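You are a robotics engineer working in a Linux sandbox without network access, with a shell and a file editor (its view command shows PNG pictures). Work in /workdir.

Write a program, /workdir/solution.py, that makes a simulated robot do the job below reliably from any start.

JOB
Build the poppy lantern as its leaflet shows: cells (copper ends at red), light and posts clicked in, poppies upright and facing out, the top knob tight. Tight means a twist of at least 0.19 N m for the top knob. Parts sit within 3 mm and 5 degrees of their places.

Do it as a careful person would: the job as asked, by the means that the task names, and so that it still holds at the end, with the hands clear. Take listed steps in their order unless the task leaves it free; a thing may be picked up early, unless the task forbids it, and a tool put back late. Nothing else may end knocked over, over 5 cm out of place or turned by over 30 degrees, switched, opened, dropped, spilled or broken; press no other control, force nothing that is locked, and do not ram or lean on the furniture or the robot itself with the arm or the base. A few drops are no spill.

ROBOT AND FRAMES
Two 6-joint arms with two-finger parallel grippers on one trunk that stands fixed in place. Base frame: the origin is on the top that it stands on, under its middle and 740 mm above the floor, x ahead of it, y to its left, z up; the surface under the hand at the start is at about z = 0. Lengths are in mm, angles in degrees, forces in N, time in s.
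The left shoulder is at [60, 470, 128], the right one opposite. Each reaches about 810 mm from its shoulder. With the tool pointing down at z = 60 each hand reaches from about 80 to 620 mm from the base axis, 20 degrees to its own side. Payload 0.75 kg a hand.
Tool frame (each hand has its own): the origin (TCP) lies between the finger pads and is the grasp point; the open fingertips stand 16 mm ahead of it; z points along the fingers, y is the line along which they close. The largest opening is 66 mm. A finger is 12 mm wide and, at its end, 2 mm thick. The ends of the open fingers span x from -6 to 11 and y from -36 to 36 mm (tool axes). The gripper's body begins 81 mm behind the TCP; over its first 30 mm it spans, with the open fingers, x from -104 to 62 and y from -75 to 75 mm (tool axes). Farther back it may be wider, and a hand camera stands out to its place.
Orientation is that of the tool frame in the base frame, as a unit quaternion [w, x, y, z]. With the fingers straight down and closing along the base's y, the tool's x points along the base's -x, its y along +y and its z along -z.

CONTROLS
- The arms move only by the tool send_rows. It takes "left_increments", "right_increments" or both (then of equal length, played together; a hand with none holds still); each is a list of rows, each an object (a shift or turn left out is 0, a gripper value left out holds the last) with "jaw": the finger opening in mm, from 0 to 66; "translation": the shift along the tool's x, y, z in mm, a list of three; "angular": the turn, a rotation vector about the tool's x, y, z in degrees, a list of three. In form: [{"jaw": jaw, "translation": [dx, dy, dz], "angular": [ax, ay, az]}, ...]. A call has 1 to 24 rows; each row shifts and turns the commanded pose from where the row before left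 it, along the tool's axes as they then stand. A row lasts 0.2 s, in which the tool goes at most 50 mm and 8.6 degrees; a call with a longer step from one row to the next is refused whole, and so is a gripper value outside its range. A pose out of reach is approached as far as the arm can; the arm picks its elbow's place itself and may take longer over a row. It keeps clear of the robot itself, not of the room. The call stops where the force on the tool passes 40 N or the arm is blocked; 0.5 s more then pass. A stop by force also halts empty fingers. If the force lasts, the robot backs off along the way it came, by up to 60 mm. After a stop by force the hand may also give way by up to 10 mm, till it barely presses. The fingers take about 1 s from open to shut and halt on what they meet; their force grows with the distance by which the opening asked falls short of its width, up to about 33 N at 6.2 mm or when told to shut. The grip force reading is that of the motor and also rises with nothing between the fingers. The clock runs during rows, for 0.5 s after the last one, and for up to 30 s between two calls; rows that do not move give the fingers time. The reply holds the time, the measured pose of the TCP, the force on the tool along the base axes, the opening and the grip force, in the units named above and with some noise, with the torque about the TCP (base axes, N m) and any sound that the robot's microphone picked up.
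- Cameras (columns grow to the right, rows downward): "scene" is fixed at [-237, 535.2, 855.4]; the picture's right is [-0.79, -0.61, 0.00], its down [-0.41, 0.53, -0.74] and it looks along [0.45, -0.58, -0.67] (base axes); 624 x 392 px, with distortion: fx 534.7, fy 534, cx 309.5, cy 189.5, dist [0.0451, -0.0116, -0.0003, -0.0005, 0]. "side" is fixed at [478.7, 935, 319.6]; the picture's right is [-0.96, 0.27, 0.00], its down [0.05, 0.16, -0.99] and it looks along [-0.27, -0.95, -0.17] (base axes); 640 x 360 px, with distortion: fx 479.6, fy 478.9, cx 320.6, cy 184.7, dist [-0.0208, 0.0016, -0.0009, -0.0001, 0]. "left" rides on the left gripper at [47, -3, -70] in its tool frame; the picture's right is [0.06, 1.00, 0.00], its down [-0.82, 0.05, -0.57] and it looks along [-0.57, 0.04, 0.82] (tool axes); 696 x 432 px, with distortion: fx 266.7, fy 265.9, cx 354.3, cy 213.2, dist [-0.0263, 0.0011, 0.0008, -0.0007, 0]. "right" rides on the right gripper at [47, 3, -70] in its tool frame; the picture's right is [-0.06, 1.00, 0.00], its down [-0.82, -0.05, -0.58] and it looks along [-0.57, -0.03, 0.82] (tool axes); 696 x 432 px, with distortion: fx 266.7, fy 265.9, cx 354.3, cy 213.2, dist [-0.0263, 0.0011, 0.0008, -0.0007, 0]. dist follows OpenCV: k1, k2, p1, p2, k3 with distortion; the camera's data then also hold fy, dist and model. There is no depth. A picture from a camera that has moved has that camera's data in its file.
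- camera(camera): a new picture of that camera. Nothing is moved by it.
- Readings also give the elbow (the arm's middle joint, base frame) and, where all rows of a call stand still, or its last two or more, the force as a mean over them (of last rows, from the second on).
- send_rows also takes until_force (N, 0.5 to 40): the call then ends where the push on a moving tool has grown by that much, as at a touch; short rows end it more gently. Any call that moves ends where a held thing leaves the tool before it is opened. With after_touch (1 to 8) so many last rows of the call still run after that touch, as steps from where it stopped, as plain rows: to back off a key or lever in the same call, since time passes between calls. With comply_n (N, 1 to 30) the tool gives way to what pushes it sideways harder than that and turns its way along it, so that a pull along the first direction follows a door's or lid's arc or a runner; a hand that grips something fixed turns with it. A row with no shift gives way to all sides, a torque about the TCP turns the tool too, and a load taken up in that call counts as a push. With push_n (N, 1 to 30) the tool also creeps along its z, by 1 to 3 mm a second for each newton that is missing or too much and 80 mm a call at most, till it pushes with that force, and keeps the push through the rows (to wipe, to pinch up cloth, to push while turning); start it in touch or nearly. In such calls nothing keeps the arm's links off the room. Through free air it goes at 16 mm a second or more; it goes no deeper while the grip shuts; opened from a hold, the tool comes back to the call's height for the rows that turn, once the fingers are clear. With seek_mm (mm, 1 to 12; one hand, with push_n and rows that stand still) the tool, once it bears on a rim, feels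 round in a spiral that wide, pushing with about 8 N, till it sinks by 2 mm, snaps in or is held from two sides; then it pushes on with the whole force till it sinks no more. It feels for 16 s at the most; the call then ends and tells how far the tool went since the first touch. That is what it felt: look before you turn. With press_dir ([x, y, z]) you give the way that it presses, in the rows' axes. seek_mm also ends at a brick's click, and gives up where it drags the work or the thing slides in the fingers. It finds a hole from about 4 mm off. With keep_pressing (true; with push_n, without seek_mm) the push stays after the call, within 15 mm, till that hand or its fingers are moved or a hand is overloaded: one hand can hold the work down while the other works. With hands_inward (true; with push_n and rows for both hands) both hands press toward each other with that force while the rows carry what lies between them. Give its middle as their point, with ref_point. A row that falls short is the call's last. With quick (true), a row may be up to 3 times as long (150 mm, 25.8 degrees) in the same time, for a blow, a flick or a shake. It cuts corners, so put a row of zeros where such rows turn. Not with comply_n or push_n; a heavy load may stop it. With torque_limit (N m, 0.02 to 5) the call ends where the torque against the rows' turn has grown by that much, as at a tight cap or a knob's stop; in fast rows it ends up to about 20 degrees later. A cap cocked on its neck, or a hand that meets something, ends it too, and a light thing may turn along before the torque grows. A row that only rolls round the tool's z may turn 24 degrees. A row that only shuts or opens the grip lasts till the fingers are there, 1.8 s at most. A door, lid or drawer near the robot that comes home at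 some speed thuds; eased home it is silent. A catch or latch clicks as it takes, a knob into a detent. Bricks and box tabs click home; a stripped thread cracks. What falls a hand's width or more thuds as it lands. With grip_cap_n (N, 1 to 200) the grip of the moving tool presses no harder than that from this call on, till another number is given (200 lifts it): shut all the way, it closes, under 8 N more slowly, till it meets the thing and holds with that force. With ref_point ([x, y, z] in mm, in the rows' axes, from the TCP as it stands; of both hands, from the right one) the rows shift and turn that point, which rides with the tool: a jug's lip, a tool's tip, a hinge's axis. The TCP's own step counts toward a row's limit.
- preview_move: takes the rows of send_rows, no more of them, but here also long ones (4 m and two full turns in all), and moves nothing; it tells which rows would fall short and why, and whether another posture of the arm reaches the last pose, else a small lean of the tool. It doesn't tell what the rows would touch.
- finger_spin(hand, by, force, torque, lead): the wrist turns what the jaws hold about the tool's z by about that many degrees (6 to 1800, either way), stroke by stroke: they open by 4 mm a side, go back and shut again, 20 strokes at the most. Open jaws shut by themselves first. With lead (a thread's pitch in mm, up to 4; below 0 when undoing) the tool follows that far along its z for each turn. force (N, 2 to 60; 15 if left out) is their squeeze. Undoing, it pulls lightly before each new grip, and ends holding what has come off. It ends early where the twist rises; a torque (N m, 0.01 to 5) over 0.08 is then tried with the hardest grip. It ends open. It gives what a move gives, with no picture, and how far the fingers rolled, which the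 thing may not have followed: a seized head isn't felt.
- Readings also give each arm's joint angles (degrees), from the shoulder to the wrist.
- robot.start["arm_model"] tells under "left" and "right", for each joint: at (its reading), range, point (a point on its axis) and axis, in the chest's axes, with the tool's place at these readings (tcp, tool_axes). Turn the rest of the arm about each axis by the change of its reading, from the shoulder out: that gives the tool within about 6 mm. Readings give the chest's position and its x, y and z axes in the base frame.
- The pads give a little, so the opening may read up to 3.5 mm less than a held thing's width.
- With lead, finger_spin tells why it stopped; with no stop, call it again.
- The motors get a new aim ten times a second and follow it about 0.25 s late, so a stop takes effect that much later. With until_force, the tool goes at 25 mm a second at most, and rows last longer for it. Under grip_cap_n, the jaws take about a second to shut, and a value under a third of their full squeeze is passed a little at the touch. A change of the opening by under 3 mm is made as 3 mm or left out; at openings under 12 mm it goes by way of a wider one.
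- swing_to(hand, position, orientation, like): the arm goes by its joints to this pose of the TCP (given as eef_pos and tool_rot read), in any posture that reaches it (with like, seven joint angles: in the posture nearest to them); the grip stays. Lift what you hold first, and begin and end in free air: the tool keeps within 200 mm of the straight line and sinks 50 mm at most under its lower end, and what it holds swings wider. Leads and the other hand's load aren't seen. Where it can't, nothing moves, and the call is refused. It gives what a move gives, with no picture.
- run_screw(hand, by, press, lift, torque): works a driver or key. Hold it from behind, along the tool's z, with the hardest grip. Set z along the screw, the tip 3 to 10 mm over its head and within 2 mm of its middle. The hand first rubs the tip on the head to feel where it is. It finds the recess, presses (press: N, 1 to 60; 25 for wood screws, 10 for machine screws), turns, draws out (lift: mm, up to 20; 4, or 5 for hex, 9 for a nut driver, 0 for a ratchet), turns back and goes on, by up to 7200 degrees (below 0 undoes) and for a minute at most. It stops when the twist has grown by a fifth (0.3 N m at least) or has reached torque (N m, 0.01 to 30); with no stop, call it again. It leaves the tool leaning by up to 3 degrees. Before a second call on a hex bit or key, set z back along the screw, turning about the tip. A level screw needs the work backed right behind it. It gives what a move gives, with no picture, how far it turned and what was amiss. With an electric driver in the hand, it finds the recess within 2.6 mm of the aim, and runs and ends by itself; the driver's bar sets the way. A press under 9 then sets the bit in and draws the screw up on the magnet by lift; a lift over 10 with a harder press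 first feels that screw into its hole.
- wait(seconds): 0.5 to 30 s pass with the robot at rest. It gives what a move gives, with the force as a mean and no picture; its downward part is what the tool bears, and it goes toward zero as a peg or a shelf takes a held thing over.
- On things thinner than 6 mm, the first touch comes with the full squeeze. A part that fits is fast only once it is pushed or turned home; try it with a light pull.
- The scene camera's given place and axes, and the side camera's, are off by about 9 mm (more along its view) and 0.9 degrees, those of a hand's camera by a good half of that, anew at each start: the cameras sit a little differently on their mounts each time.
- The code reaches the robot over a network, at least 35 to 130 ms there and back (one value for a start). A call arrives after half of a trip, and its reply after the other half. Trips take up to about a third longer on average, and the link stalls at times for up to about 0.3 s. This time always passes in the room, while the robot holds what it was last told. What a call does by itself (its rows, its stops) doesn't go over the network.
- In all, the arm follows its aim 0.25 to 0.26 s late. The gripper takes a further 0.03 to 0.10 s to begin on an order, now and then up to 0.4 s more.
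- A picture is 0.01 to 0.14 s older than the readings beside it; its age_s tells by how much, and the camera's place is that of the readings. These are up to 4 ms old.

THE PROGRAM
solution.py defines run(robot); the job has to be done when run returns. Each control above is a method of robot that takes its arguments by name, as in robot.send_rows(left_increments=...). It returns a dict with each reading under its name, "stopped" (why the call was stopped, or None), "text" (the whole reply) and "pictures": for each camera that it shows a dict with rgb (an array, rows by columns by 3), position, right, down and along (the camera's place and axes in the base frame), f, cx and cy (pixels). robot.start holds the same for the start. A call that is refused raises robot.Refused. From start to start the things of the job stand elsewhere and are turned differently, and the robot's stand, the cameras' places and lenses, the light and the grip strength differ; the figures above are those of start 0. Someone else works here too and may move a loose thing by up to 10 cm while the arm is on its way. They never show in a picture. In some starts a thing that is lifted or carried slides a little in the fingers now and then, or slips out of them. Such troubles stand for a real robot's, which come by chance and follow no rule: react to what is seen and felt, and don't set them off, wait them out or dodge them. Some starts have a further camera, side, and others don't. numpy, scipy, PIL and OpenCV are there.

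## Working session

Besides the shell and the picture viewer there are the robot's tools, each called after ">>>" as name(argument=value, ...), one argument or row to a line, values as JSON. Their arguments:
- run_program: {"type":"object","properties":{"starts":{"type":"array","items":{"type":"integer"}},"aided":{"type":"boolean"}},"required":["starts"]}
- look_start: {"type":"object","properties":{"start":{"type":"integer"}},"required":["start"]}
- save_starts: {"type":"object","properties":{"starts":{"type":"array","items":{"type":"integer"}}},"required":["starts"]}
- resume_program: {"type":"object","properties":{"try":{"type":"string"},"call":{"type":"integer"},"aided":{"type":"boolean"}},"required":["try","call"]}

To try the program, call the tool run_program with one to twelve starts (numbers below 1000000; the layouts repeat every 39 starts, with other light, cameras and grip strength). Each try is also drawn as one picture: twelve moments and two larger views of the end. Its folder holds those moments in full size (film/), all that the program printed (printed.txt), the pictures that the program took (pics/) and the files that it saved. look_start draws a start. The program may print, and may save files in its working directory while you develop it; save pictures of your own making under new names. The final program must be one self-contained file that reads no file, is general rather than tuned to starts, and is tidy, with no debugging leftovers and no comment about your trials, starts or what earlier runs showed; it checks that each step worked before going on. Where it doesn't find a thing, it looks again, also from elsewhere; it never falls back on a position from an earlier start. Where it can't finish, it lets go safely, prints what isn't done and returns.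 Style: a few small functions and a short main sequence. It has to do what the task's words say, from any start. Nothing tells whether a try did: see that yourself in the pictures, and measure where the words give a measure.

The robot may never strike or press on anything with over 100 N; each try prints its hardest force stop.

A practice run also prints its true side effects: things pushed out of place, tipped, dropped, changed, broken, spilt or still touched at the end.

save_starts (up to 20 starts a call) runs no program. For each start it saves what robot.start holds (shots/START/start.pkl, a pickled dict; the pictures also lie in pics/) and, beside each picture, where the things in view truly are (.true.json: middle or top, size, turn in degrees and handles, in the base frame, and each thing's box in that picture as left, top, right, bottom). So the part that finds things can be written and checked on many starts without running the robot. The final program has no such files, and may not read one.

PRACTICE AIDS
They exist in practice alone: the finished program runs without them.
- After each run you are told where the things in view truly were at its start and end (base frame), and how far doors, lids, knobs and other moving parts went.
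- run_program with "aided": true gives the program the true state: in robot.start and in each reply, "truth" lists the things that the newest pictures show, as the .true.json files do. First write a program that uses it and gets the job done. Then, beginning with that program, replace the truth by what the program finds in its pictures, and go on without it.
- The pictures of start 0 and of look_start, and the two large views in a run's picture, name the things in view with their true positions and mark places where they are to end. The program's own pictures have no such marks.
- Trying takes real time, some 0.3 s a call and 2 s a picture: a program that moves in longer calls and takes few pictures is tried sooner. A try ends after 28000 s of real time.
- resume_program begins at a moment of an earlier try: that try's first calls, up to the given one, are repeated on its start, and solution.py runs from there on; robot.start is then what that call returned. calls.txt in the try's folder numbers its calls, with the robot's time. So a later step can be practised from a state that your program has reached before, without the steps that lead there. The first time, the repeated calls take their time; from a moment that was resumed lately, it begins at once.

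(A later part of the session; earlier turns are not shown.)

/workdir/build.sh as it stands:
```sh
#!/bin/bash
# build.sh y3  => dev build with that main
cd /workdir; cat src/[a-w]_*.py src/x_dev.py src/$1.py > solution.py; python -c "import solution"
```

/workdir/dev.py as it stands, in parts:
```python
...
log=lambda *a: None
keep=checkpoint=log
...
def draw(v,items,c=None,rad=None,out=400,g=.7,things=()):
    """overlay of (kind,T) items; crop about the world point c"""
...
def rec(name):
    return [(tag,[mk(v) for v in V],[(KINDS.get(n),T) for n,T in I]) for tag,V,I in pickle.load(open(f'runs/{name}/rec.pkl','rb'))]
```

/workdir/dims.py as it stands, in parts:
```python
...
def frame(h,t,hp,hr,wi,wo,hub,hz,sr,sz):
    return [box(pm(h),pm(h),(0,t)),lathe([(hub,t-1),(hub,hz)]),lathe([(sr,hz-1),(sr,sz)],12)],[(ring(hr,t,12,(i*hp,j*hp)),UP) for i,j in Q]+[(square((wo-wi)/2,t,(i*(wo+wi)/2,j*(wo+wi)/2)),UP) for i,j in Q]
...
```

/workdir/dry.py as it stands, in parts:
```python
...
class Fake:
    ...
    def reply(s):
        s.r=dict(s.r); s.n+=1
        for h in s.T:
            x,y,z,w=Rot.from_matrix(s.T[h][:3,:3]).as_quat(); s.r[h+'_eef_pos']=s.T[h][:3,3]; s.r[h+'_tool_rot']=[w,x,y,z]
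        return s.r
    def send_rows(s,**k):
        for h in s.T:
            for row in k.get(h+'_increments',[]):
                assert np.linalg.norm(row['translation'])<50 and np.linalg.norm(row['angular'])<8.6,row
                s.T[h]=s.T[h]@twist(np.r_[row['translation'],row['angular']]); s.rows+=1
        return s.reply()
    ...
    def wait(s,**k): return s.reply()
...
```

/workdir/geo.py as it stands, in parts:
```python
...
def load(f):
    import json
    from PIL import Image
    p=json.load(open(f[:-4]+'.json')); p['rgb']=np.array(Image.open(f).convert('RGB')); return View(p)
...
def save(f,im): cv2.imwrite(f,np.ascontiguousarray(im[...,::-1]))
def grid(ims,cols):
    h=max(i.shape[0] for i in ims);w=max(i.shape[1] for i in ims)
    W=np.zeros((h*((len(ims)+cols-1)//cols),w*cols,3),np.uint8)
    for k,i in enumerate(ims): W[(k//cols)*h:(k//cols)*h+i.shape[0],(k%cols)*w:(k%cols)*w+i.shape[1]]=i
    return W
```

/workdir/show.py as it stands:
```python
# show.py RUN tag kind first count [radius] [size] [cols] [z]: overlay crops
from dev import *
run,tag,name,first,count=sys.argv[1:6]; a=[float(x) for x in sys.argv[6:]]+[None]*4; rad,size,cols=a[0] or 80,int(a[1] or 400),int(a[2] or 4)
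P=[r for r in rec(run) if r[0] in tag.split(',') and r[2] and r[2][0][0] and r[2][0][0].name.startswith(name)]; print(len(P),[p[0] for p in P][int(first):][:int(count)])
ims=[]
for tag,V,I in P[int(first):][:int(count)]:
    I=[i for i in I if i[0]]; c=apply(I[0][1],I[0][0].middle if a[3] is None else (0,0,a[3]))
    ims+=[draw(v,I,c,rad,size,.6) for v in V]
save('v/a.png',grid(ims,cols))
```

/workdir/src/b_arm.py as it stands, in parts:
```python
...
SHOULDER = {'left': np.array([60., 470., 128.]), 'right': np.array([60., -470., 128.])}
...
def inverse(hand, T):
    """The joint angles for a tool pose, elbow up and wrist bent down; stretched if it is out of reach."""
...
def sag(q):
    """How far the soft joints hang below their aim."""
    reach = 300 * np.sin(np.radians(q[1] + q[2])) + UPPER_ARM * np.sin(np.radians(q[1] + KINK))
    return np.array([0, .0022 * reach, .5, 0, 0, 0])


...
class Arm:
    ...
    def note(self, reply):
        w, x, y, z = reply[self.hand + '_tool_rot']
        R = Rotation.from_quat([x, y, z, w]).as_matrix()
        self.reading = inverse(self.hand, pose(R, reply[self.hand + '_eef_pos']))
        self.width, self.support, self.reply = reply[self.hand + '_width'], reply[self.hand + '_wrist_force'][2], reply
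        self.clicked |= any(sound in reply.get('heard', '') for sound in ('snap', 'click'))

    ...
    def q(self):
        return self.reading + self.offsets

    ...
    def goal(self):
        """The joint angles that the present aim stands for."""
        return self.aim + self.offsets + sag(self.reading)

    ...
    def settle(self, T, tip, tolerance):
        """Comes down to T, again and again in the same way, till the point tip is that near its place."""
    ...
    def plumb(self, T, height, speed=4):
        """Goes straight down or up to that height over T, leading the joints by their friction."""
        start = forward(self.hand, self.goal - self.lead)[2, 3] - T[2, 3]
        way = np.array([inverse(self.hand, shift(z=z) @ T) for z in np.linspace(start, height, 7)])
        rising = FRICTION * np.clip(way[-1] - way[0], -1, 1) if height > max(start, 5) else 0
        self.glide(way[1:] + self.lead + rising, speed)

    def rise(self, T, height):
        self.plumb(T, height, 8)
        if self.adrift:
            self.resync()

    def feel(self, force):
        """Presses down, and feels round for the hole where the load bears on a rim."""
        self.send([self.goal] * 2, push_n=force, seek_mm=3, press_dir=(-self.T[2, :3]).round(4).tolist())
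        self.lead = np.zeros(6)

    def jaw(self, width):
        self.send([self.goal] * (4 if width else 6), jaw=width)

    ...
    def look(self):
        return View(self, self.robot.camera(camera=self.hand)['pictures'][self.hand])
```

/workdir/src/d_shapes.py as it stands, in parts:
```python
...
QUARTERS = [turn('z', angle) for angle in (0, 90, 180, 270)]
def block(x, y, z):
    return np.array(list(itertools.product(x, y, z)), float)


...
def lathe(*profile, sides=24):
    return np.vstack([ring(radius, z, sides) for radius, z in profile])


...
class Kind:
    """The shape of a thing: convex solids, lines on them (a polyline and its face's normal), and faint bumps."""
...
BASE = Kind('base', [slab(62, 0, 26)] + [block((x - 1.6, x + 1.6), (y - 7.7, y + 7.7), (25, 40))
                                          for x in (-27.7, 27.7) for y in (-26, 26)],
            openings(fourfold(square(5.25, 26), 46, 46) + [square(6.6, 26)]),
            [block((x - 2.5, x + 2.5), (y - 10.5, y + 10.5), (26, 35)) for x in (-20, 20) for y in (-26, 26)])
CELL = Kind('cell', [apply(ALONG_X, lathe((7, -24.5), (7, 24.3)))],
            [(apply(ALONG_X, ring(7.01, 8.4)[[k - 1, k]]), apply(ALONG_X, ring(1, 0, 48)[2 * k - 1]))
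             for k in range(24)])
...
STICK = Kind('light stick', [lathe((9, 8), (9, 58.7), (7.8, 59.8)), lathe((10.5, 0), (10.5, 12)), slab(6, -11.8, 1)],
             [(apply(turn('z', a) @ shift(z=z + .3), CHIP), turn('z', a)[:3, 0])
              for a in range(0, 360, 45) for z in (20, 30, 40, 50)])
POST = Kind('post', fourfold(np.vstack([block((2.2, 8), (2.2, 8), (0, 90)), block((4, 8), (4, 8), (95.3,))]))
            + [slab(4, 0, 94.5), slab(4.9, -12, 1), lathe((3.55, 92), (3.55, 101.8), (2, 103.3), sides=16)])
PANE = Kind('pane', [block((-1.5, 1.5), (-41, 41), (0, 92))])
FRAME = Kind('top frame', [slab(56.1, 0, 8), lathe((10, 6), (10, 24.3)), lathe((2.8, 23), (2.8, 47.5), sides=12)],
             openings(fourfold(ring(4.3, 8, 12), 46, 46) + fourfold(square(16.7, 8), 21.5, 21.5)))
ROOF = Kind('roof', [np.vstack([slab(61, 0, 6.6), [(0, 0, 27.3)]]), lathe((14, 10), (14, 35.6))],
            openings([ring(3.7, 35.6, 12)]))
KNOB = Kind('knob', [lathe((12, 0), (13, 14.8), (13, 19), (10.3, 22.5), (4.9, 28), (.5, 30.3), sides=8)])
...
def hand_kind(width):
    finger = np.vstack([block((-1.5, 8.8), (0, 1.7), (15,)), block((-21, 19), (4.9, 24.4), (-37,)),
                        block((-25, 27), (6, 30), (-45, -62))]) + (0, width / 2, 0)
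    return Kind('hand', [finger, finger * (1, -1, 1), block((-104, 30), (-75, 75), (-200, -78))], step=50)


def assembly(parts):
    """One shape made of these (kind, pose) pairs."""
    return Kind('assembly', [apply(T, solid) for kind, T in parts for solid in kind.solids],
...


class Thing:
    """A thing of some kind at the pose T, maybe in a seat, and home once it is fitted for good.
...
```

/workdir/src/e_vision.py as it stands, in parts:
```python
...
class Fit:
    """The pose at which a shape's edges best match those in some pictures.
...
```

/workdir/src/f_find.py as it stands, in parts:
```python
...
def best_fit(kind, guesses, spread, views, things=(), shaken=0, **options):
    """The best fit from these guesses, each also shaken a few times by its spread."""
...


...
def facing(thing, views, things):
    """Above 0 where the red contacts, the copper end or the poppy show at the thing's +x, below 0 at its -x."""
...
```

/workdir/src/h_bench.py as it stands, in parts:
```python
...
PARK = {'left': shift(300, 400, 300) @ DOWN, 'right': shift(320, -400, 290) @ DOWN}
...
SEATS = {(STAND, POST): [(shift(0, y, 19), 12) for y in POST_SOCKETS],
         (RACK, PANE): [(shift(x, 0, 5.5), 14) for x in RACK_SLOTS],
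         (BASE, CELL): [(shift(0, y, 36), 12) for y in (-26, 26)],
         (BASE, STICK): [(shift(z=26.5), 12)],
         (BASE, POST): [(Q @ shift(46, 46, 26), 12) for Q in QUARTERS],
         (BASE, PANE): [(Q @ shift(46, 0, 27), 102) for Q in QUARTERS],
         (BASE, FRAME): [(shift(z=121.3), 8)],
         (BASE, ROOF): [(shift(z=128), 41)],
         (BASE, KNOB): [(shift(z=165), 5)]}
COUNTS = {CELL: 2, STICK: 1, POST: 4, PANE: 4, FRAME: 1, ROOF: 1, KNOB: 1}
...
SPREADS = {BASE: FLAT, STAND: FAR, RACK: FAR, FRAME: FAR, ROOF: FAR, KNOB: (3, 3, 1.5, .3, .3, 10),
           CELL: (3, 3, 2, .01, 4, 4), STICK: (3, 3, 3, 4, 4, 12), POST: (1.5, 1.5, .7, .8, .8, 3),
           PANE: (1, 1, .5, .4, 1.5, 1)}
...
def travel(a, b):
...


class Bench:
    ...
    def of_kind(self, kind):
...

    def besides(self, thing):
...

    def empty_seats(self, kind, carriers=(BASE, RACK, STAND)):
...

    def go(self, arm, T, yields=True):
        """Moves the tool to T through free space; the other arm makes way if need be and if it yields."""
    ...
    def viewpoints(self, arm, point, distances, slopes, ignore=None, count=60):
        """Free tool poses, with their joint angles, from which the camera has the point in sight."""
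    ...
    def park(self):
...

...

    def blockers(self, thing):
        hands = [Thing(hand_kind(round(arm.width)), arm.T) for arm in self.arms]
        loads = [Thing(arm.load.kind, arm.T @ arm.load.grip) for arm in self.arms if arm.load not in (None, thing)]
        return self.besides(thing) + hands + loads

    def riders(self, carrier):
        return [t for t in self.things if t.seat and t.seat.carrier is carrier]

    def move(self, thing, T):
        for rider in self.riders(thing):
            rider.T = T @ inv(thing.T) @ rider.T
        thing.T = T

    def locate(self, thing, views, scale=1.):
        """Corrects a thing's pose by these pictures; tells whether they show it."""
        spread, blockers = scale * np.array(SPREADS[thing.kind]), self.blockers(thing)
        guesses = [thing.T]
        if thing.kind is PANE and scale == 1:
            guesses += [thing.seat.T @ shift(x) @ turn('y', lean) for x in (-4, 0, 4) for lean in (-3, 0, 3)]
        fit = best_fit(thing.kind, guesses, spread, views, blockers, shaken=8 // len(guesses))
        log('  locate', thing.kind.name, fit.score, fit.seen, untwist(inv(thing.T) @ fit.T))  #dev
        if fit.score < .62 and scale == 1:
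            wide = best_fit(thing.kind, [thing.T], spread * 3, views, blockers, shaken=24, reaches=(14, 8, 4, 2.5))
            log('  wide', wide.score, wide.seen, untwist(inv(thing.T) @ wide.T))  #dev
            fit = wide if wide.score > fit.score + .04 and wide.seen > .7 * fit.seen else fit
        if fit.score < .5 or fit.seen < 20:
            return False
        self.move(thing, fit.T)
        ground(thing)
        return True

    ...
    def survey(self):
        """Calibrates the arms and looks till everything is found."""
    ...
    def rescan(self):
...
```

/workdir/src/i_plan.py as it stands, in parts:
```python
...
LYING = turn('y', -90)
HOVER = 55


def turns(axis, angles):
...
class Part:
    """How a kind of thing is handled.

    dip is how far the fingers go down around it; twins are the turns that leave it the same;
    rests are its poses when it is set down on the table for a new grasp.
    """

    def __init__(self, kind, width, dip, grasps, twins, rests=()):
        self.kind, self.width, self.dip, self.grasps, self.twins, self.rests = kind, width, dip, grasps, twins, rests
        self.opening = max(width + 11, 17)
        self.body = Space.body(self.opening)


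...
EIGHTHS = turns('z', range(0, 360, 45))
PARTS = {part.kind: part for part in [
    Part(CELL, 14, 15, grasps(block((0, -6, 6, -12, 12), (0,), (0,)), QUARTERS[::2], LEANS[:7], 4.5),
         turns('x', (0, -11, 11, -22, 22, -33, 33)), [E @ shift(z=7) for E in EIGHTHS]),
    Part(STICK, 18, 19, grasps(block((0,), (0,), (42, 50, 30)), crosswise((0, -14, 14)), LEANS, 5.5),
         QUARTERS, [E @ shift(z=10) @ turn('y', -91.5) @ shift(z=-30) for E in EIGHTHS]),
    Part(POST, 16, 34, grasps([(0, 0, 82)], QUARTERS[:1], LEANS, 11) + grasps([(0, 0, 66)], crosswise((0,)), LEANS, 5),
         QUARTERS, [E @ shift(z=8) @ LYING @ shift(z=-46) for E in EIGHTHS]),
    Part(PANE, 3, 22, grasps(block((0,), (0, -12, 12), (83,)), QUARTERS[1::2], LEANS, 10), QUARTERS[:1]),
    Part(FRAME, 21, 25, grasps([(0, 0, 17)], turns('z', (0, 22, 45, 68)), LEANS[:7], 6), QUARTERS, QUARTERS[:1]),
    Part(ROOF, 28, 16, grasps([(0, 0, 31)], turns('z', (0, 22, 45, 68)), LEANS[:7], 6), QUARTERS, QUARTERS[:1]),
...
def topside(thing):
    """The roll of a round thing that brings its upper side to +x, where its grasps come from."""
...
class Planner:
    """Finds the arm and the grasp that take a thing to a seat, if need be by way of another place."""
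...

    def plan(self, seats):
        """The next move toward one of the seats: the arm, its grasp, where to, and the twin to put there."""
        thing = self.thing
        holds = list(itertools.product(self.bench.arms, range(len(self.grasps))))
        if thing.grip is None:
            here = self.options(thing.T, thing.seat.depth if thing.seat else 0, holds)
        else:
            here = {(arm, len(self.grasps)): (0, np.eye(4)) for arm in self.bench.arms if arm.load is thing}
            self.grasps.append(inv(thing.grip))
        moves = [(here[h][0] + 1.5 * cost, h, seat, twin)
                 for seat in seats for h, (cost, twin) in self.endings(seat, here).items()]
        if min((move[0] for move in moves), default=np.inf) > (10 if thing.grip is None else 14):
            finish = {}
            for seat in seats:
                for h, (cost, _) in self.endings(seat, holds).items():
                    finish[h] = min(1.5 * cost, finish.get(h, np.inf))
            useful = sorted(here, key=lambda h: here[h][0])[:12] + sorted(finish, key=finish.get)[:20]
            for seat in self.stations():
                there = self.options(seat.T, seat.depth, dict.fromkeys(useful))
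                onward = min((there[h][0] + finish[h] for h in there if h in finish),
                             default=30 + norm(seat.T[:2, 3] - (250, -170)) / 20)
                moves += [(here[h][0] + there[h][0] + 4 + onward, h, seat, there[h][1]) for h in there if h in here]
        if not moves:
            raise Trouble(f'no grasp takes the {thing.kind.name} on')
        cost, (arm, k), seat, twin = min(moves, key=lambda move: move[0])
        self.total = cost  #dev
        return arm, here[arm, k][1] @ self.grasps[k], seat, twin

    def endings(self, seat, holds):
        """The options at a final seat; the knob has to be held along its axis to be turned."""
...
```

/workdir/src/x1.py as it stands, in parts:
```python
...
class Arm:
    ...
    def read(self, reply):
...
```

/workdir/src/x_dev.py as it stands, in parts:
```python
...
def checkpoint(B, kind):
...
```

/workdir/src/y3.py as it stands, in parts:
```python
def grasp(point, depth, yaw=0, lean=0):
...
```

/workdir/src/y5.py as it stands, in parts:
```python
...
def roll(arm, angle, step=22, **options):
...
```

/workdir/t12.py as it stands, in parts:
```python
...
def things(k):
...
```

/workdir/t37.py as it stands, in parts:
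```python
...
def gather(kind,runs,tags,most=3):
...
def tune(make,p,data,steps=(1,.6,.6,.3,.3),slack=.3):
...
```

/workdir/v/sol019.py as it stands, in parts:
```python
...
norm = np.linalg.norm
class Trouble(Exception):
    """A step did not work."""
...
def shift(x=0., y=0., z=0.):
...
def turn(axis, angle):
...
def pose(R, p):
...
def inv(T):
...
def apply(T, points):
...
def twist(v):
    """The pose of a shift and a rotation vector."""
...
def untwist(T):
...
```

```bash
cd /workdir && python - <<'P'
def sub(f,a,b,n=1):
    s=open(f).read(); assert s.count(a)>=1,(f,a); open(f,'w').write(s.replace(a,b) if n==0 else s.replace(a,b,n))
f='src/b_arm.py'
sub(f,'''        self.width, self.support, self.reply = reply[self.hand + '_width'], reply[self.hand + '_wrist_force'][2], reply
''','''        self.width, self.reply = reply[self.hand + '_width'], reply
        self.support, self.torque = reply[self.hand + '_wrist_force'][2], reply[self.hand + '_torque'][2]
''')
sub(f,'''    def jaw(self, width):''','''    def roll(self, angle):
        """Turns the tool about its own axis."""
        count = int(np.ceil(abs(angle) / 22))
        row = {'angular': [0, 0, round(angle / count, 2)]}
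        self.note(self.robot.send_rows(**{self.hand + '_increments': [row] * count}))
        self.aim[5] += count * row['angular'][2]
        if self.reply['stopped']:
            self.aim, self.adrift = self.reading - sag(self.reading), True
            raise Trouble(f'the {self.hand} wrist was stopped')

    def jaw(self, width):''')
f='src/h_bench.py'
sub(f,'''         (BASE, FRAME): [(shift(z=121.3), 8)],
         (BASE, ROOF): [(shift(z=128), 41)],
         (BASE, KNOB): [(shift(z=165), 5)]}''','''         (BASE, FRAME): [(shift(z=120.4), 9)],
         (BASE, ROOF): [(shift(z=126.6), 27)],
         (BASE, KNOB): [(shift(z=167.5), 3)]}''')
sub(f,'''    def blockers(self, thing):
        hands = [Thing(hand_kind(round(arm.width)), arm.T) for arm in self.arms]
        loads = [Thing(arm.load.kind, arm.T @ arm.load.grip) for arm in self.arms if arm.load not in (None, thing)]
        return self.besides(thing) + hands + loads

    def riders(self, carrier):
        return [t for t in self.things if t.seat and t.seat.carrier is carrier]
''','''    def riders(self, carrier):
        return [t for t in self.things if t.seat and t.seat.carrier is carrier]

    def fixtures(self, thing):
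        """The parts that are fitted to a thing for good and show well."""
        return [t for t in self.riders(thing) if t.home and t.kind in (POST, FRAME, ROOF)]

    def shape(self, thing):
        parts = [(t.kind, t.seat.place) for t in self.fixtures(thing)]
        return assembly([(thing.kind, np.eye(4))] + parts) if parts else thing.kind

    def blockers(self, thing):
        hands = [Thing(hand_kind(round(arm.width)), arm.T) for arm in self.arms]
        loads = [Thing(arm.load.kind, arm.T @ arm.load.grip) for arm in self.arms if arm.load not in (None, thing)]
        return [t for t in self.besides(thing) if t not in self.fixtures(thing)] + hands + loads
''')
sub(f,'''        spread, blockers = scale * np.array(SPREADS[thing.kind]), self.blockers(thing)
''','''        shape, spread, blockers = self.shape(thing), scale * np.array(SPREADS[thing.kind]), self.blockers(thing)
''')
sub(f,"fit = best_fit(thing.kind, guesses, spread, views, blockers, shaken=8 // len(guesses))","fit = best_fit(shape, guesses, spread, views, blockers, shaken=8 // len(guesses))")
sub(f,"wide = best_fit(thing.kind, [thing.T], spread * 3","wide = best_fit(shape, [thing.T], spread * 3")
f='src/i_plan.py'
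sub(f,'''    dip is how far the fingers go down around it; twins are the turns that leave it the same;
    rests are its poses when it is set down on the table for a new grasp.
    """

    def __init__(self, kind, width, dip, grasps, twins, rests=()):
        self.kind, self.width, self.dip, self.grasps, self.twins, self.rests = kind, width, dip, grasps, twins, rests
        self.opening = max(width + 11, 17)
''','''    dip is how far the fingers go down around it; twins are the turns that leave it the same;
    rests are its poses when it is set down on the table for a new grasp;
    press is the force with which it is felt into its seat; spin is how far it may turn about its z in the fingers.
    """

    def __init__(self, kind, width, dip, grasps, twins, rests=(), press=0, spin=0):
        self.kind, self.width, self.dip, self.grasps, self.twins, self.rests = kind, width, dip, grasps, twins, rests
        self.press, self.spin, self.opening = press, spin, max(width + 11, 17)
''')
sub(f,"[E @ shift(z=7) for E in EIGHTHS]),","[E @ shift(z=7) for E in EIGHTHS], CLICK),")
sub(f,"@ shift(z=-30) for E in EIGHTHS]),","@ shift(z=-30) for E in EIGHTHS], CLICK, 8),")
sub(f,"@ shift(z=-46) for E in EIGHTHS]),","@ shift(z=-46) for E in EIGHTHS], CLICK),")
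sub(f,"LEANS[:7], 6), QUARTERS, QUARTERS[:1]),","LEANS[:7], 6), QUARTERS, QUARTERS[:1], 9, 2),",0)
sub(f,"HOVER = 55\n","HOVER = 55\nCLICK = 22\n")
sub(f,'''    def plan(self, seats):
        """The next move toward one of the seats: the arm, its grasp, where to, and the twin to put there."""''','''    def plan(self, seats, direct=True):
        """The next move toward one of the seats: the arm, its grasp, where to, and the twin to put there."""''')
sub(f,"for seat in seats for h, (cost, twin) in self.endings(seat, here).items()]","for seat in seats if direct for h, (cost, twin) in self.endings(seat, here).items()]")
P
cat > src/j_build.py <<'P'
# ---------------------------------------------------------------- handling

FINGERTIP = 3, 0, 10
TIGHT = .36  # the wrist's reading, friction included, at which the knob's twist is well over 0.19 N m


def state(arm, ref):  #dev
    r = arm.reply; h = arm.hand  #dev
    return untwist(arm.T @ inv(ref))[3:], arm.T[:3, 3] - ref[:3, 3], 'F', np.array(r[h + '_wrist_force']), 'w', arm.width, r[h + '_gripper_force']  #dev


def holds(arm, kind):
    return PARTS[kind].width / 3 < arm.width < PARTS[kind].width + 4


def leeway(thing):
    """The ways in which a thing may have shifted between the flat pads, as twists in its own frame."""
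    pads = inv(thing.grip) @ shift(*FINGERTIP)
    slides = [untwist(pads @ twist(v) @ inv(pads)) for v in np.diag([2, .15, 2, .3, 2.5, .3])]
    return np.array(slides + [(0, 0, 0, 0, 0, PARTS[thing.kind].spin)])


def lower(arm, T, depth, clicks):
    """Goes down step by step from just above the seat, till the load clicks or is borne."""
    z = depth + 2.5
    while not arm.clicked and arm.height(T) > -4 and arm.height(T) - z < 20:
        z -= 10 if 15 < z < depth - 15 else 3
        arm.plumb(T, z)
        log('  z', z, *state(arm, T))  #dev
        height = arm.height(T)
        if arm.support > (27 if clicks and height < 7.5 else 17 if 8 < height < depth - 15 else 11):
            break


def push_home(arm, T, depth, press):
    """Lowers the load into its seat, which the tool pose T stands for; tells whether it is home."""
    arm.clicked, clicks = False, press == CLICK
    lower(arm, T, depth, clicks)
    for _ in range(2):
        if press and not arm.clicked and arm.height(T) > (-4 if clicks else 3.5):
            if not arm.adrift:
                arm.plumb(T, arm.height(T) - 1.5)
            arm.feel(press)
            log('  seek', *state(arm, T))  #dev
    if not arm.adrift:
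        arm.plumb(T, arm.height(T) - 1)
    return arm.clicked or -4 < arm.height(T) < (2 if clicks else 3.5)


def tighten(arm):
    """Turns the knob down its stud, stroke by stroke; tells whether it got tight."""
    for _ in range(16):
        while arm.q[5] < 128:
            arm.roll(22 if arm.torque < .13 else 4)
            if arm.torque > .1: log('  roll', arm.q[5], arm.goal[5] - arm.q[5], arm.torque, arm.width, arm.support)  #dev
            if arm.torque >= TIGHT:
                arm.roll(-2)
                return True
        arm.jaw(PARTS[KNOB].opening)
        arm.roll(-270)
        arm.jaw(0)
        log('  stroke', arm.T[:3, 3], arm.width, arm.support)  #dev
        if not holds(arm, KNOB):
            raise Trouble('the knob has come off its stud')
    return False


class Builder(Bench):
    """Takes parts to their seats."""
    last = None

    def see(self, thing, views, scale=1.):
        if not self.locate(thing, views, scale):
            keep('lost', views, [thing])  #dev
            if thing.kind in COUNTS:
                self.things.remove(thing)
            raise Trouble(f'the {thing.kind.name} is not where it was')

    def pick(self, arm, thing, G):
        """Takes a thing with the grasp G, unless it turns out to lie so differently that another may be needed."""
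        part, depth, before = PARTS[thing.kind], thing.seat.depth if thing.seat else 0, thing.T
        G = inv(topside(thing)) @ G
        arm.jaw(part.opening)
        self.go(arm, shift(z=HOVER) @ thing.T @ topside(thing) @ G)
        views = [arm.look()]
        if thing.seat and thing.seat.carrier:
            self.locate(thing.seat.carrier, views)
        self.see(thing, views)
        if thing.kind is CELL: log('  facing', facing(thing, views, self.besides(thing)))  #dev
        if thing.kind is CELL and facing(thing, views, self.besides(thing)) < -.2:
            thing.T = thing.T @ QUARTERS[2]
        if norm(apply(thing.T, thing.kind.middle + (9, 0, 0)) - apply(before, thing.kind.middle + (9, 0, 0))) > 14:
            return
        arm.settle(shift(z=part.dip) @ thing.T @ topside(thing) @ G, FINGERTIP, .8)
        views.append(arm.look())
        self.see(thing, views, .5)
        keep('pick', views, [thing])  #dev
        T = thing.T @ topside(thing) @ G
        arm.plumb(T, 0, 5)
        log('  down', *state(arm, T))  #dev
        arm.jaw(0)
        log('  shut', *state(arm, T))  #dev
        self.things.remove(thing)
        if not holds(arm, thing.kind):
            arm.jaw(part.opening)
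            arm.rise(T, HOVER)
            raise Trouble(f'the fingers missed the {thing.kind.name}')
        centred = T @ twist(untwist(inv(T) @ arm.T) * (1, 0, 1, 0, 1, 0))
        arm.load, thing.grip, thing.seat = thing, inv(centred) @ thing.T, None
        arm.rise(T, depth + 30)
        log('  up', *state(arm, shift(z=depth + 30) @ T))  #dev
        self.check_grip(arm, [arm.look()])

    def check_grip(self, arm, views, scale=1.):
        """Finds how the load sits in the hand, whose own picture is the last; tells whether it was seen."""
        thing, tool, blockers = arm.load, views[-1].tool, self.blockers(arm.load)
        if not holds(arm, thing.kind):
            raise Trouble(f'the {thing.kind.name} has slipped out')
        guesses = [tool @ thing.grip @ E for E in EIGHTHS[:2 if thing.kind is STICK else 1]]
        fit = best_fit(thing.kind, guesses, scale * leeway(thing), views, blockers, shaken=4, slack=.15)
        log('  grip', fit.score, fit.seen, untwist(inv(tool @ thing.grip) @ fit.T))  #dev
        if fit.score < .6:
            slides = [tool @ shift(x, 0, z) @ turn('y', a) @ thing.grip
                      for x, z, a in block((-5, 0, 5), (-4, 2, 8), (-10, 0, 10))]
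            wide = best_fit(thing.kind, slides, leeway(thing), views, blockers, slack=.15)
            log('  slid?', wide.score, wide.seen, untwist(inv(tool @ thing.grip) @ wide.T))  #dev
            fit = wide if wide.score > fit.score + .04 and wide.seen > .7 * fit.seen else fit
        seen = fit.score > .5
        if seen:
            thing.grip = inv(arm.T) @ fit.T
        thing.T = arm.T @ thing.grip
        keep('grip', views, [thing])  #dev
        return seen

    def watch(self, arm, point):
        """A picture of a point from the side, by the other arm, if that gets near enough."""
        other = self.other(arm)
        choice = self.viewpoints(other, point, (200, 330), (50, 78), count=30)
        for T, _ in sorted(choice, key=lambda c: travel(c[1], other.q) + .5 * norm(c[0][:3, 3] - point))[:3]:
            if self.go(other, T, yields=False):
                return [other.look()]
        return []

    def sight(self, arm, seat):
        """Measures the seat's carrier and the load in the same pictures; tells whether the load was seen."""
        carrier = seat.carrier
        views = self.watch(arm, apply(seat.T, (0, 0, seat.depth + 10))) + [arm.look()]
        keep('sight', views, [carrier, *self.riders(carrier)])  #dev
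        self.see(carrier, views)
        shape, blockers = self.shape(carrier), self.blockers(carrier)
        for view in views:
            fit = Fit(shape, carrier.T, (.7, .7, .7, .25, .25, .25), [view], blockers, (4, 2.5), .01)
            log('  anchor', view.arm.hand, fit.score, fit.seen, untwist(inv(carrier.T) @ fit.T))  #dev
            if fit.score > .5:
                view.T, view.tool = carrier.T @ inv(fit.T) @ view.T, carrier.T @ inv(fit.T) @ view.tool
        return self.check_grip(arm, views, .7)

    def set_down(self, arm, T):
        arm.settle(shift(z=5) @ T, FINGERTIP, 2)
        arm.plumb(T, -2.5, 3)
        log('  set', *state(arm, T))  #dev
        return T

    def insert(self, arm, seat, twin):
        """Puts the load into a seat on a carrier; returns the tool's pose there."""
        thing, aside = arm.load, np.zeros(2)
        press = PARTS[thing.kind].press if seat.carrier.kind is BASE else 0
        for _ in range(4):
            if not self.sight(arm, seat):
                continue
            T = shift(*aside) @ seat.T @ twin @ inv(thing.grip)
            if thing.kind is KNOB:
                self.go(self.other(arm), PARK[self.other(arm).hand], yields=False)
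            arm.settle(shift(z=seat.depth + 2.5) @ T, apply(thing.grip, (0, 0, thing.kind.bottom)), .4)
            if push_home(arm, T, seat.depth, press) and (thing.kind is not KNOB or tighten(arm)):
                return T
            log('BLOCKED')  #dev
            keep('blocked', [self.other(arm).look(), arm.look()], [Thing(thing.kind, arm.T @ thing.grip), seat.carrier])  #dev
            arm.rise(T, seat.depth + 25)
            aside = self.rng.uniform(-.8, .8, 2)
        raise Trouble(f'the {thing.kind.name} does not go in')

    def place(self, arm, seat, twin):
        thing, part = arm.load, PARTS[arm.load.kind]
        self.go(arm, shift(z=seat.depth + 25) @ seat.T @ twin @ inv(thing.grip))
        T = self.insert(arm, seat, twin) if seat.carrier else self.set_down(arm, seat.T @ twin @ inv(thing.grip))
        arm.jaw(part.opening)
        log('  open', *state(arm, T))  #dev
        arm.load, thing.grip, thing.T, thing.seat = None, None, seat.T, seat
        self.things.append(thing)
        arm.rise(T @ turn('z', arm.q[5] - inverse(arm.hand, T)[5]), HOVER)
        views = [self.other(arm).look(), arm.look()]
        fit = best_fit(thing.kind, [seat.T], (2, 2, 3, 3, 3, 3), views, self.blockers(thing), shaken=6)
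        log('  placed', fit.score, fit.seen, untwist(inv(seat.T) @ fit.T))  #dev
        keep('placed', views, [Thing(thing.kind, fit.T), *self.of_kind(BASE)])  #dev

    def advance(self, kind):
        """Moves one part of a kind on: into the lantern, or to a place where it can be grasped better."""
        held = [arm.load for arm in self.arms if arm.load]
        loose = sorted((t for t in self.of_kind(kind) if not t.home), key=lambda t: norm(t.middle - SHOULDER['right']))
        if not held + loose:
            raise Trouble(f'a {kind.name} was not found')
        thing = min(held + loose, key=lambda t: t is not self.last and t not in held)
        seats, self.last = self.empty_seats(kind, (BASE,)), thing
        arm, G, seat, twin = Planner(self, thing).plan(seats)
        if not held:
            log('PICK', thing.kind.name, arm.hand, 'lean', np.degrees(np.arccos(-(thing.T @ G)[2, 2])), seat in seats, 'call', self.robot.n)  #dev
            self.pick(arm, thing, G)
        else:
            log('PLACE lean', np.degrees(np.arccos(-(seat.T @ twin @ inv(thing.grip))[2, 2])), seat in seats, 'call', self.robot.n)  #dev
            self.place(arm, seat, twin)
            thing.home = seat in seats

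    def recover(self):
        """Gets the hands clear after a setback, and finds out how things stand."""
        for arm in self.arms:
            if arm.load:
                arm.note(self.robot.wait(seconds=1.5))
                arm.load = arm.load if holds(arm, arm.load.kind) else None
            if not arm.load:
                arm.jaw(max(arm.width, 30))
        self.rescan()

    def fit_all(self, kind):
        setbacks = 0
        for _ in range(8 * COUNTS[kind] + 16):
            if sum(t.home for t in self.of_kind(kind)) == COUNTS[kind]:
                return
            checkpoint(self, kind)  #dev
            try:
                self.advance(kind)
            except Trouble as trouble:
                setbacks += 1
                print(f'Setback: {trouble}.')
                if setbacks > 2:
                    break
                self.recover()
        raise Trouble(f'a {kind.name} could not be fitted')


P
cat > src/y4.py <<'P'
def main(robot):
    B = Builder(robot); B.survey(); log('calls', robot.n)
    for kind in COUNTS: B.fit_all(kind)
    B.park(); log('Done', robot.n)
P
./build.sh y4
cat > t41.py <<'P'
# replay grip fits with the mid-plane constraint, and the composite's timing
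from dev import *
t=time.time(); A=assembly([(BASE,np.eye(4))]+[(k,P) for k in (POST,FRAME,ROOF) for P,_ in SEATS[BASE,k]]); print('assembly',time.time()-t,len(A.points))
for run in sys.argv[1:]:
    out={}
    for tag,V,I in rec(run):
        if tag!='grip': continue
        K,T=I[0]; th=Thing(K,T); g=inv(V[-1].tool)@T
        # nominal: project on the mid-plane
        if K is PANE:
            ax=g[:3,0]*np.sign(g[1,0]); R=Rotation.align_vectors([[0,1,0]],[ax])[0].as_matrix(); g=shift(3,0,10)@pose(R,[0,0,0])@shift(-3,0,-10)@g; g[1,3]=0
        else:
            ax=g[:3,0 if K is CELL else 2]; b=ax*(1,0,1); R=Rotation.align_vectors([b/norm(b)],[ax])[0].as_matrix(); g=shift(3,0,10)@pose(R,[0,0,0])@shift(-3,0,-10)@g; g[1,3]=0
        th.grip=g; f=best_fit(K,[V[-1].tool@g],leeway(th),V,[],shaken=4,slack=.15); old=Fit(K,T,(.1,)*6,V,[],(2.5,),.15)
        G=inv(V[-1].tool)@f.T
        if K is PANE: ax=G[:3,0]*np.sign(G[1,0]); y=-(ax@(np.array([3,0,10])-G[:3,3]))/ax[1]; e=(y,57*ax[2])
        else:
            ax=G[:3,0 if K is CELL else 2]; p=G[:3,3]+ax*(ax@(np.array([3,0,8])-G[:3,3])); e=(p[1],57*ax[1])
        out.setdefault(K.name,[]).append('%d>%d(%.1f/%.1f)'%(100*old.score,100*f.score,*e))
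    print(run)
    for k,v in out.items(): print('  ',k,*v[:8])
P
OMP_NUM_THREADS=1 python t41.py 019_start3 019_start13 019_start4 019_start6
```

```text
assembly 0.08529233932495117 3060
019_start3
   cell 73>73(0.2/0.1) 64>64(0.1/0.5) 63>64(0.2/-0.0) 57>58(0.2/0.0)
   light stick 66>65(0.2/-0.2) 66>66(0.2/0.0)
   post 69>68(0.2/0.8) 64>63(0.2/0.8) 65>65(0.1/0.3) 63>63(0.2/0.3) 68>68(0.2/0.3) 69>69(0.1/0.3) 70>70(0.2/0.0) 64>63(0.1/0.0)
   pane 71>68(0.2/0.1) 71>70(0.3/0.0) 72>71(0.2/-0.0) 74>73(0.3/0.0) 66>59(0.2/0.3) 62>63(0.1/-0.0) 52>70(0.2/0.1) 53>63(-0.0/0.1)
   top frame 59>65(0.2/-0.0) 64>67(0.3/0.1)
   roof 51>76(0.2/-0.3) 53>66(0.3/-0.3)
   knob 45>56(0.1/-0.1) 49>53(0.2/-0.1)
019_start13
   cell 71>71(-0.3/-0.0) 64>64(-0.2/-0.2) 69>69(-0.2/0.1) 67>65(-0.3/0.1)
   light stick 68>68(-0.2/-0.6) 63>63(-0.2/-0.5)
   post 67>67(-0.2/0.6) 61>61(-0.4/0.5) 71>71(-0.2/-0.5) 63>63(-0.3/-0.6) 71>71(-0.2/0.0) 65>65(-0.2/-0.0) 71>71(-0.2/-0.4) 67>67(-0.2/-0.3)
   pane 71>75(0.2/0.4) 67>60(-0.0/-0.4) 72>59(-0.3/-0.1) 51>72(0.5/0.1) 55>62(0.2/0.0) 59>54(0.2/0.1) 49>50(0.2/-0.0) 58>45(0.0/1.0)
019_start4
   cell 29>70(0.2/0.1) 47>64(0.2/0.2) 68>71(0.1/-0.0) 68>68(0.2/0.1)
   light stick 71>69(0.1/0.7) 65>65(-0.0/0.5)
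   post 70>70(0.1/-0.0) 69>69(0.2/-0.0) 69>69(0.1/0.7) 70>71(-0.1/0.6) 67>67(0.1/-0.3) 72>72(0.1/-0.3) 71>71(0.1/0.1) 65>65(0.1/0.1)
   pane 72>72(0.2/0.3) 72>71(0.2/0.0) 75>72(0.2/0.3) 69>69(0.1/0.1) 69>70(0.1/0.1) 68>75(0.2/0.0) 65>73(0.2/0.1) 65>76(0.2/0.1)
   top frame 62>67(0.2/0.0) 54>65(-0.1/-0.0)
   roof 39>76(0.2/-0.3) 45>61(0.0/-0.3) 48>64(0.0/-0.4) 46>64(0.0/-0.3) 46>65(-0.1/-0.2) 43>62(-0.1/-0.3) 56>72(-0.1/0.0) 44>65(0.1/-0.1)
   knob 45>56(0.2/-0.0) 48>57(0.2/-0.1) 50>56(0.0/-0.1)
019_start6
   cell 72>67(0.3/0.2) 61>58(0.2/0.1) 69>66(0.3/0.0) 61>56(0.2/-0.1)
   light stick 68>64(0.1/0.3) 47>48(0.1/-0.0)
   post 67>67(0.2/0.7) 63>62(0.3/0.7) 68>68(0.2/0.6) 62>62(0.2/0.4) 68>67(0.2/0.3) 61>63(0.1/0.0) 69>69(0.2/0.9) 70>71(0.1/0.2)
   pane 72>73(-0.2/0.3) 72>72(-0.2/0.0) 74>74(-0.1/0.2) 72>72(-0.1/0.1) 72>74(-0.1/-0.2) 75>75(-0.1/0.0) 74>74(-0.0/-0.0) 76>76(-0.1/0.0)
   top frame 64>69(0.3/-0.4) 43>61(-0.2/-0.5)
   roof 50>76(0.2/-0.0) 40>58(0.1/0.0) 33>57(0.1/-0.2) 51>60(0.3/0.1) 41>52(0.2/-0.6) 27>53(0.2/-0.6) 44>51(0.2/0.1) 44>59(0.1/-0.0)
```

```bash
cd /workdir && python - <<'P'
def sub(f,a,b,n=1):
    s=open(f).read(); assert s.count(a)>=1,(f,a); open(f,'w').write(s.replace(a,b) if n==0 else s.replace(a,b,n))
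sub('src/j_build.py','''        seen = fit.score > .5
''','''        fit = Fit(thing.kind, fit.T, np.full(6, .6), views, blockers, (2.5, 2.5), .15)
        log('  fine', fit.score, fit.seen, untwist(inv(tool @ thing.grip) @ fit.T))  #dev
        seen = fit.score > .5
''')
P
./build.sh y4; python show.py 019_start3 pick,grip,placed knob 0 4 24 380 4
```

```text
4 ['pick', 'grip', 'grip', 'placed']
```

View /workdir/v/a.png

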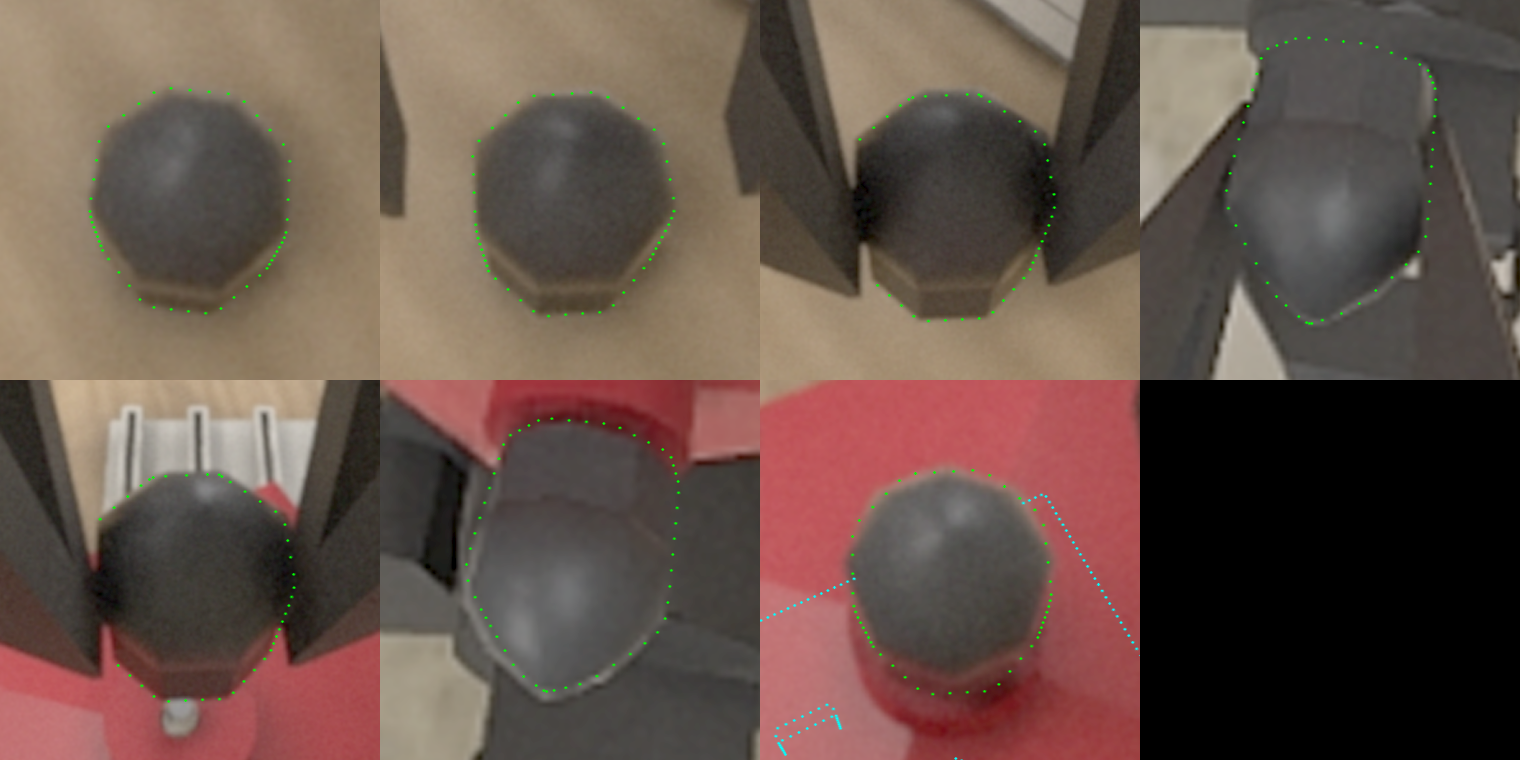

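```bash
cd /workdir && cat > t42.py <<'P'
from t37 import *
D=gather(KNOB,['019_start3','019_start4'],('pick','grip'),6)+gather(KNOB,['019_start3'],('placed',),1)
for d in D: d[1]=[]
mk_=lambda p:Kind('k',[lathe((p[0],0),(p[0],p[1]),sides=8),lathe((p[8],p[1]-1),(p[2],p[3]),(p[4],21),(p[5],24),(p[6],27),(.5,p[7]),sides=16)])
K=tune(mk_,[13.2,14,12.3,17,11,8.3,4.8,30.3,11.5],D,(1,1,.6,.6,.3,.3))
save('v/a.png',grid([draw(v,[(K,d[2])],apply(d[2],K.middle),24,330,.55,d[1]) for d in D for v in d[0]][:15],5))
print([round(Fit(K,d[2],(1,1,1,1,1,2),d[0],d[1],(3,2.5),.3).score,2) for d in D])
print([round(Fit(KNOB,d[2],(1,1,1,1,1,2),d[0],d[1],(3,2.5),.3).score,2) for d in D])
P
OMP_NUM_THREADS=1 python t42.py
```

```text
[13.2 14.  12.3 17.  11.   8.3  4.8 30.3 11.5] 0.40417714410508565
[12.2 13.6 13.3 15.4 12.   9.3  7.4 30.9 11.5] 0.6061347718793129
[np.float64(0.59), np.float64(0.62), np.float64(0.6), np.float64(0.61), np.float64(0.59), np.float64(0.64), np.float64(0.62), np.float64(0.63), np.float64(0.53)]
[np.float64(0.67), np.float64(0.53), np.float64(0.52), np.float64(0.69), np.float64(0.48), np.float64(0.67), np.float64(0.54), np.float64(0.59), np.float64(0.5)]
```

View /workdir/v/a.png

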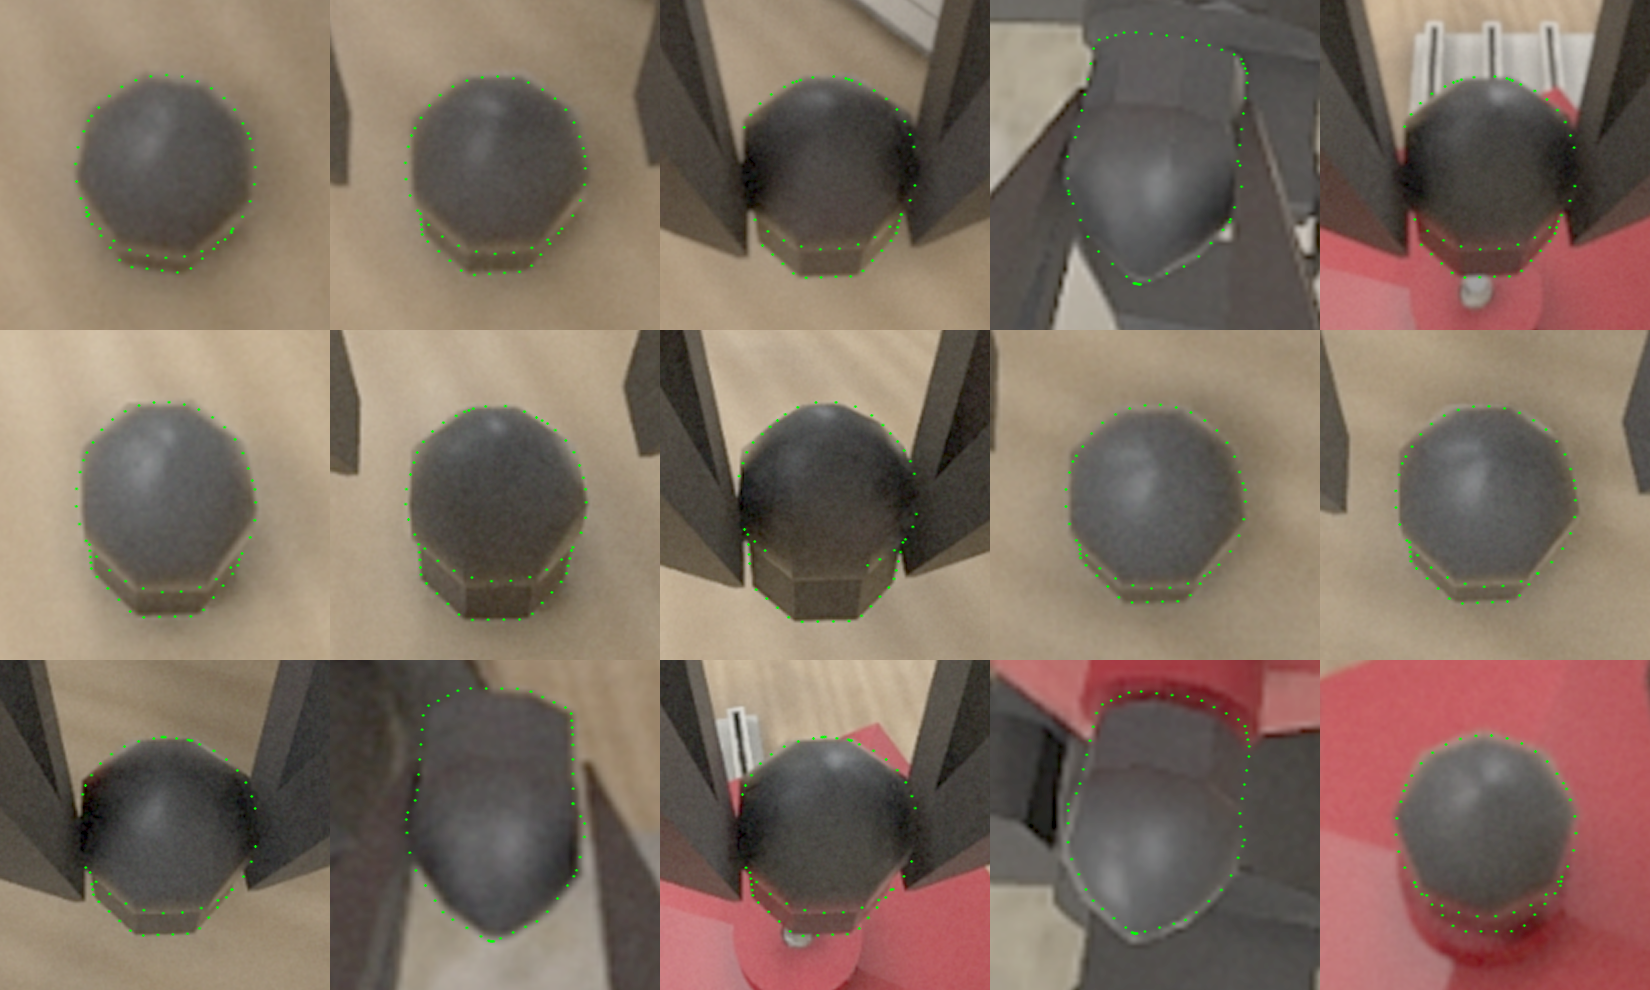

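```bash
cd /workdir && sed -i 's/(.5,p\[7\]),sides=16)/(.5,p[7]),sides=8)/; s/\[13.2,14,12.3,17,11,8.3,4.8,30.3,11.5\]/[12.2,13,14,16.5,12.8,10,6.5,30.9,12]/' t42.py && OMP_NUM_THREADS=1 python t42.py | sed 's/np.float64//g'
```

```text
[12.2 13.  14.  16.5 12.8 10.   6.5 30.9 12. ] 0.5721747484492504
[12.2 12.1 13.3 17.2 12.8 10.   7.8 30.9 12. ] 0.6413302375780225
[(0.69), (0.6), (0.6), (0.71), (0.69), (0.68), (0.66), (0.65), (0.49)]
[(0.67), (0.48), (0.49), (0.65), (0.51), (0.66), (0.51), (0.57), (0.5)]
```

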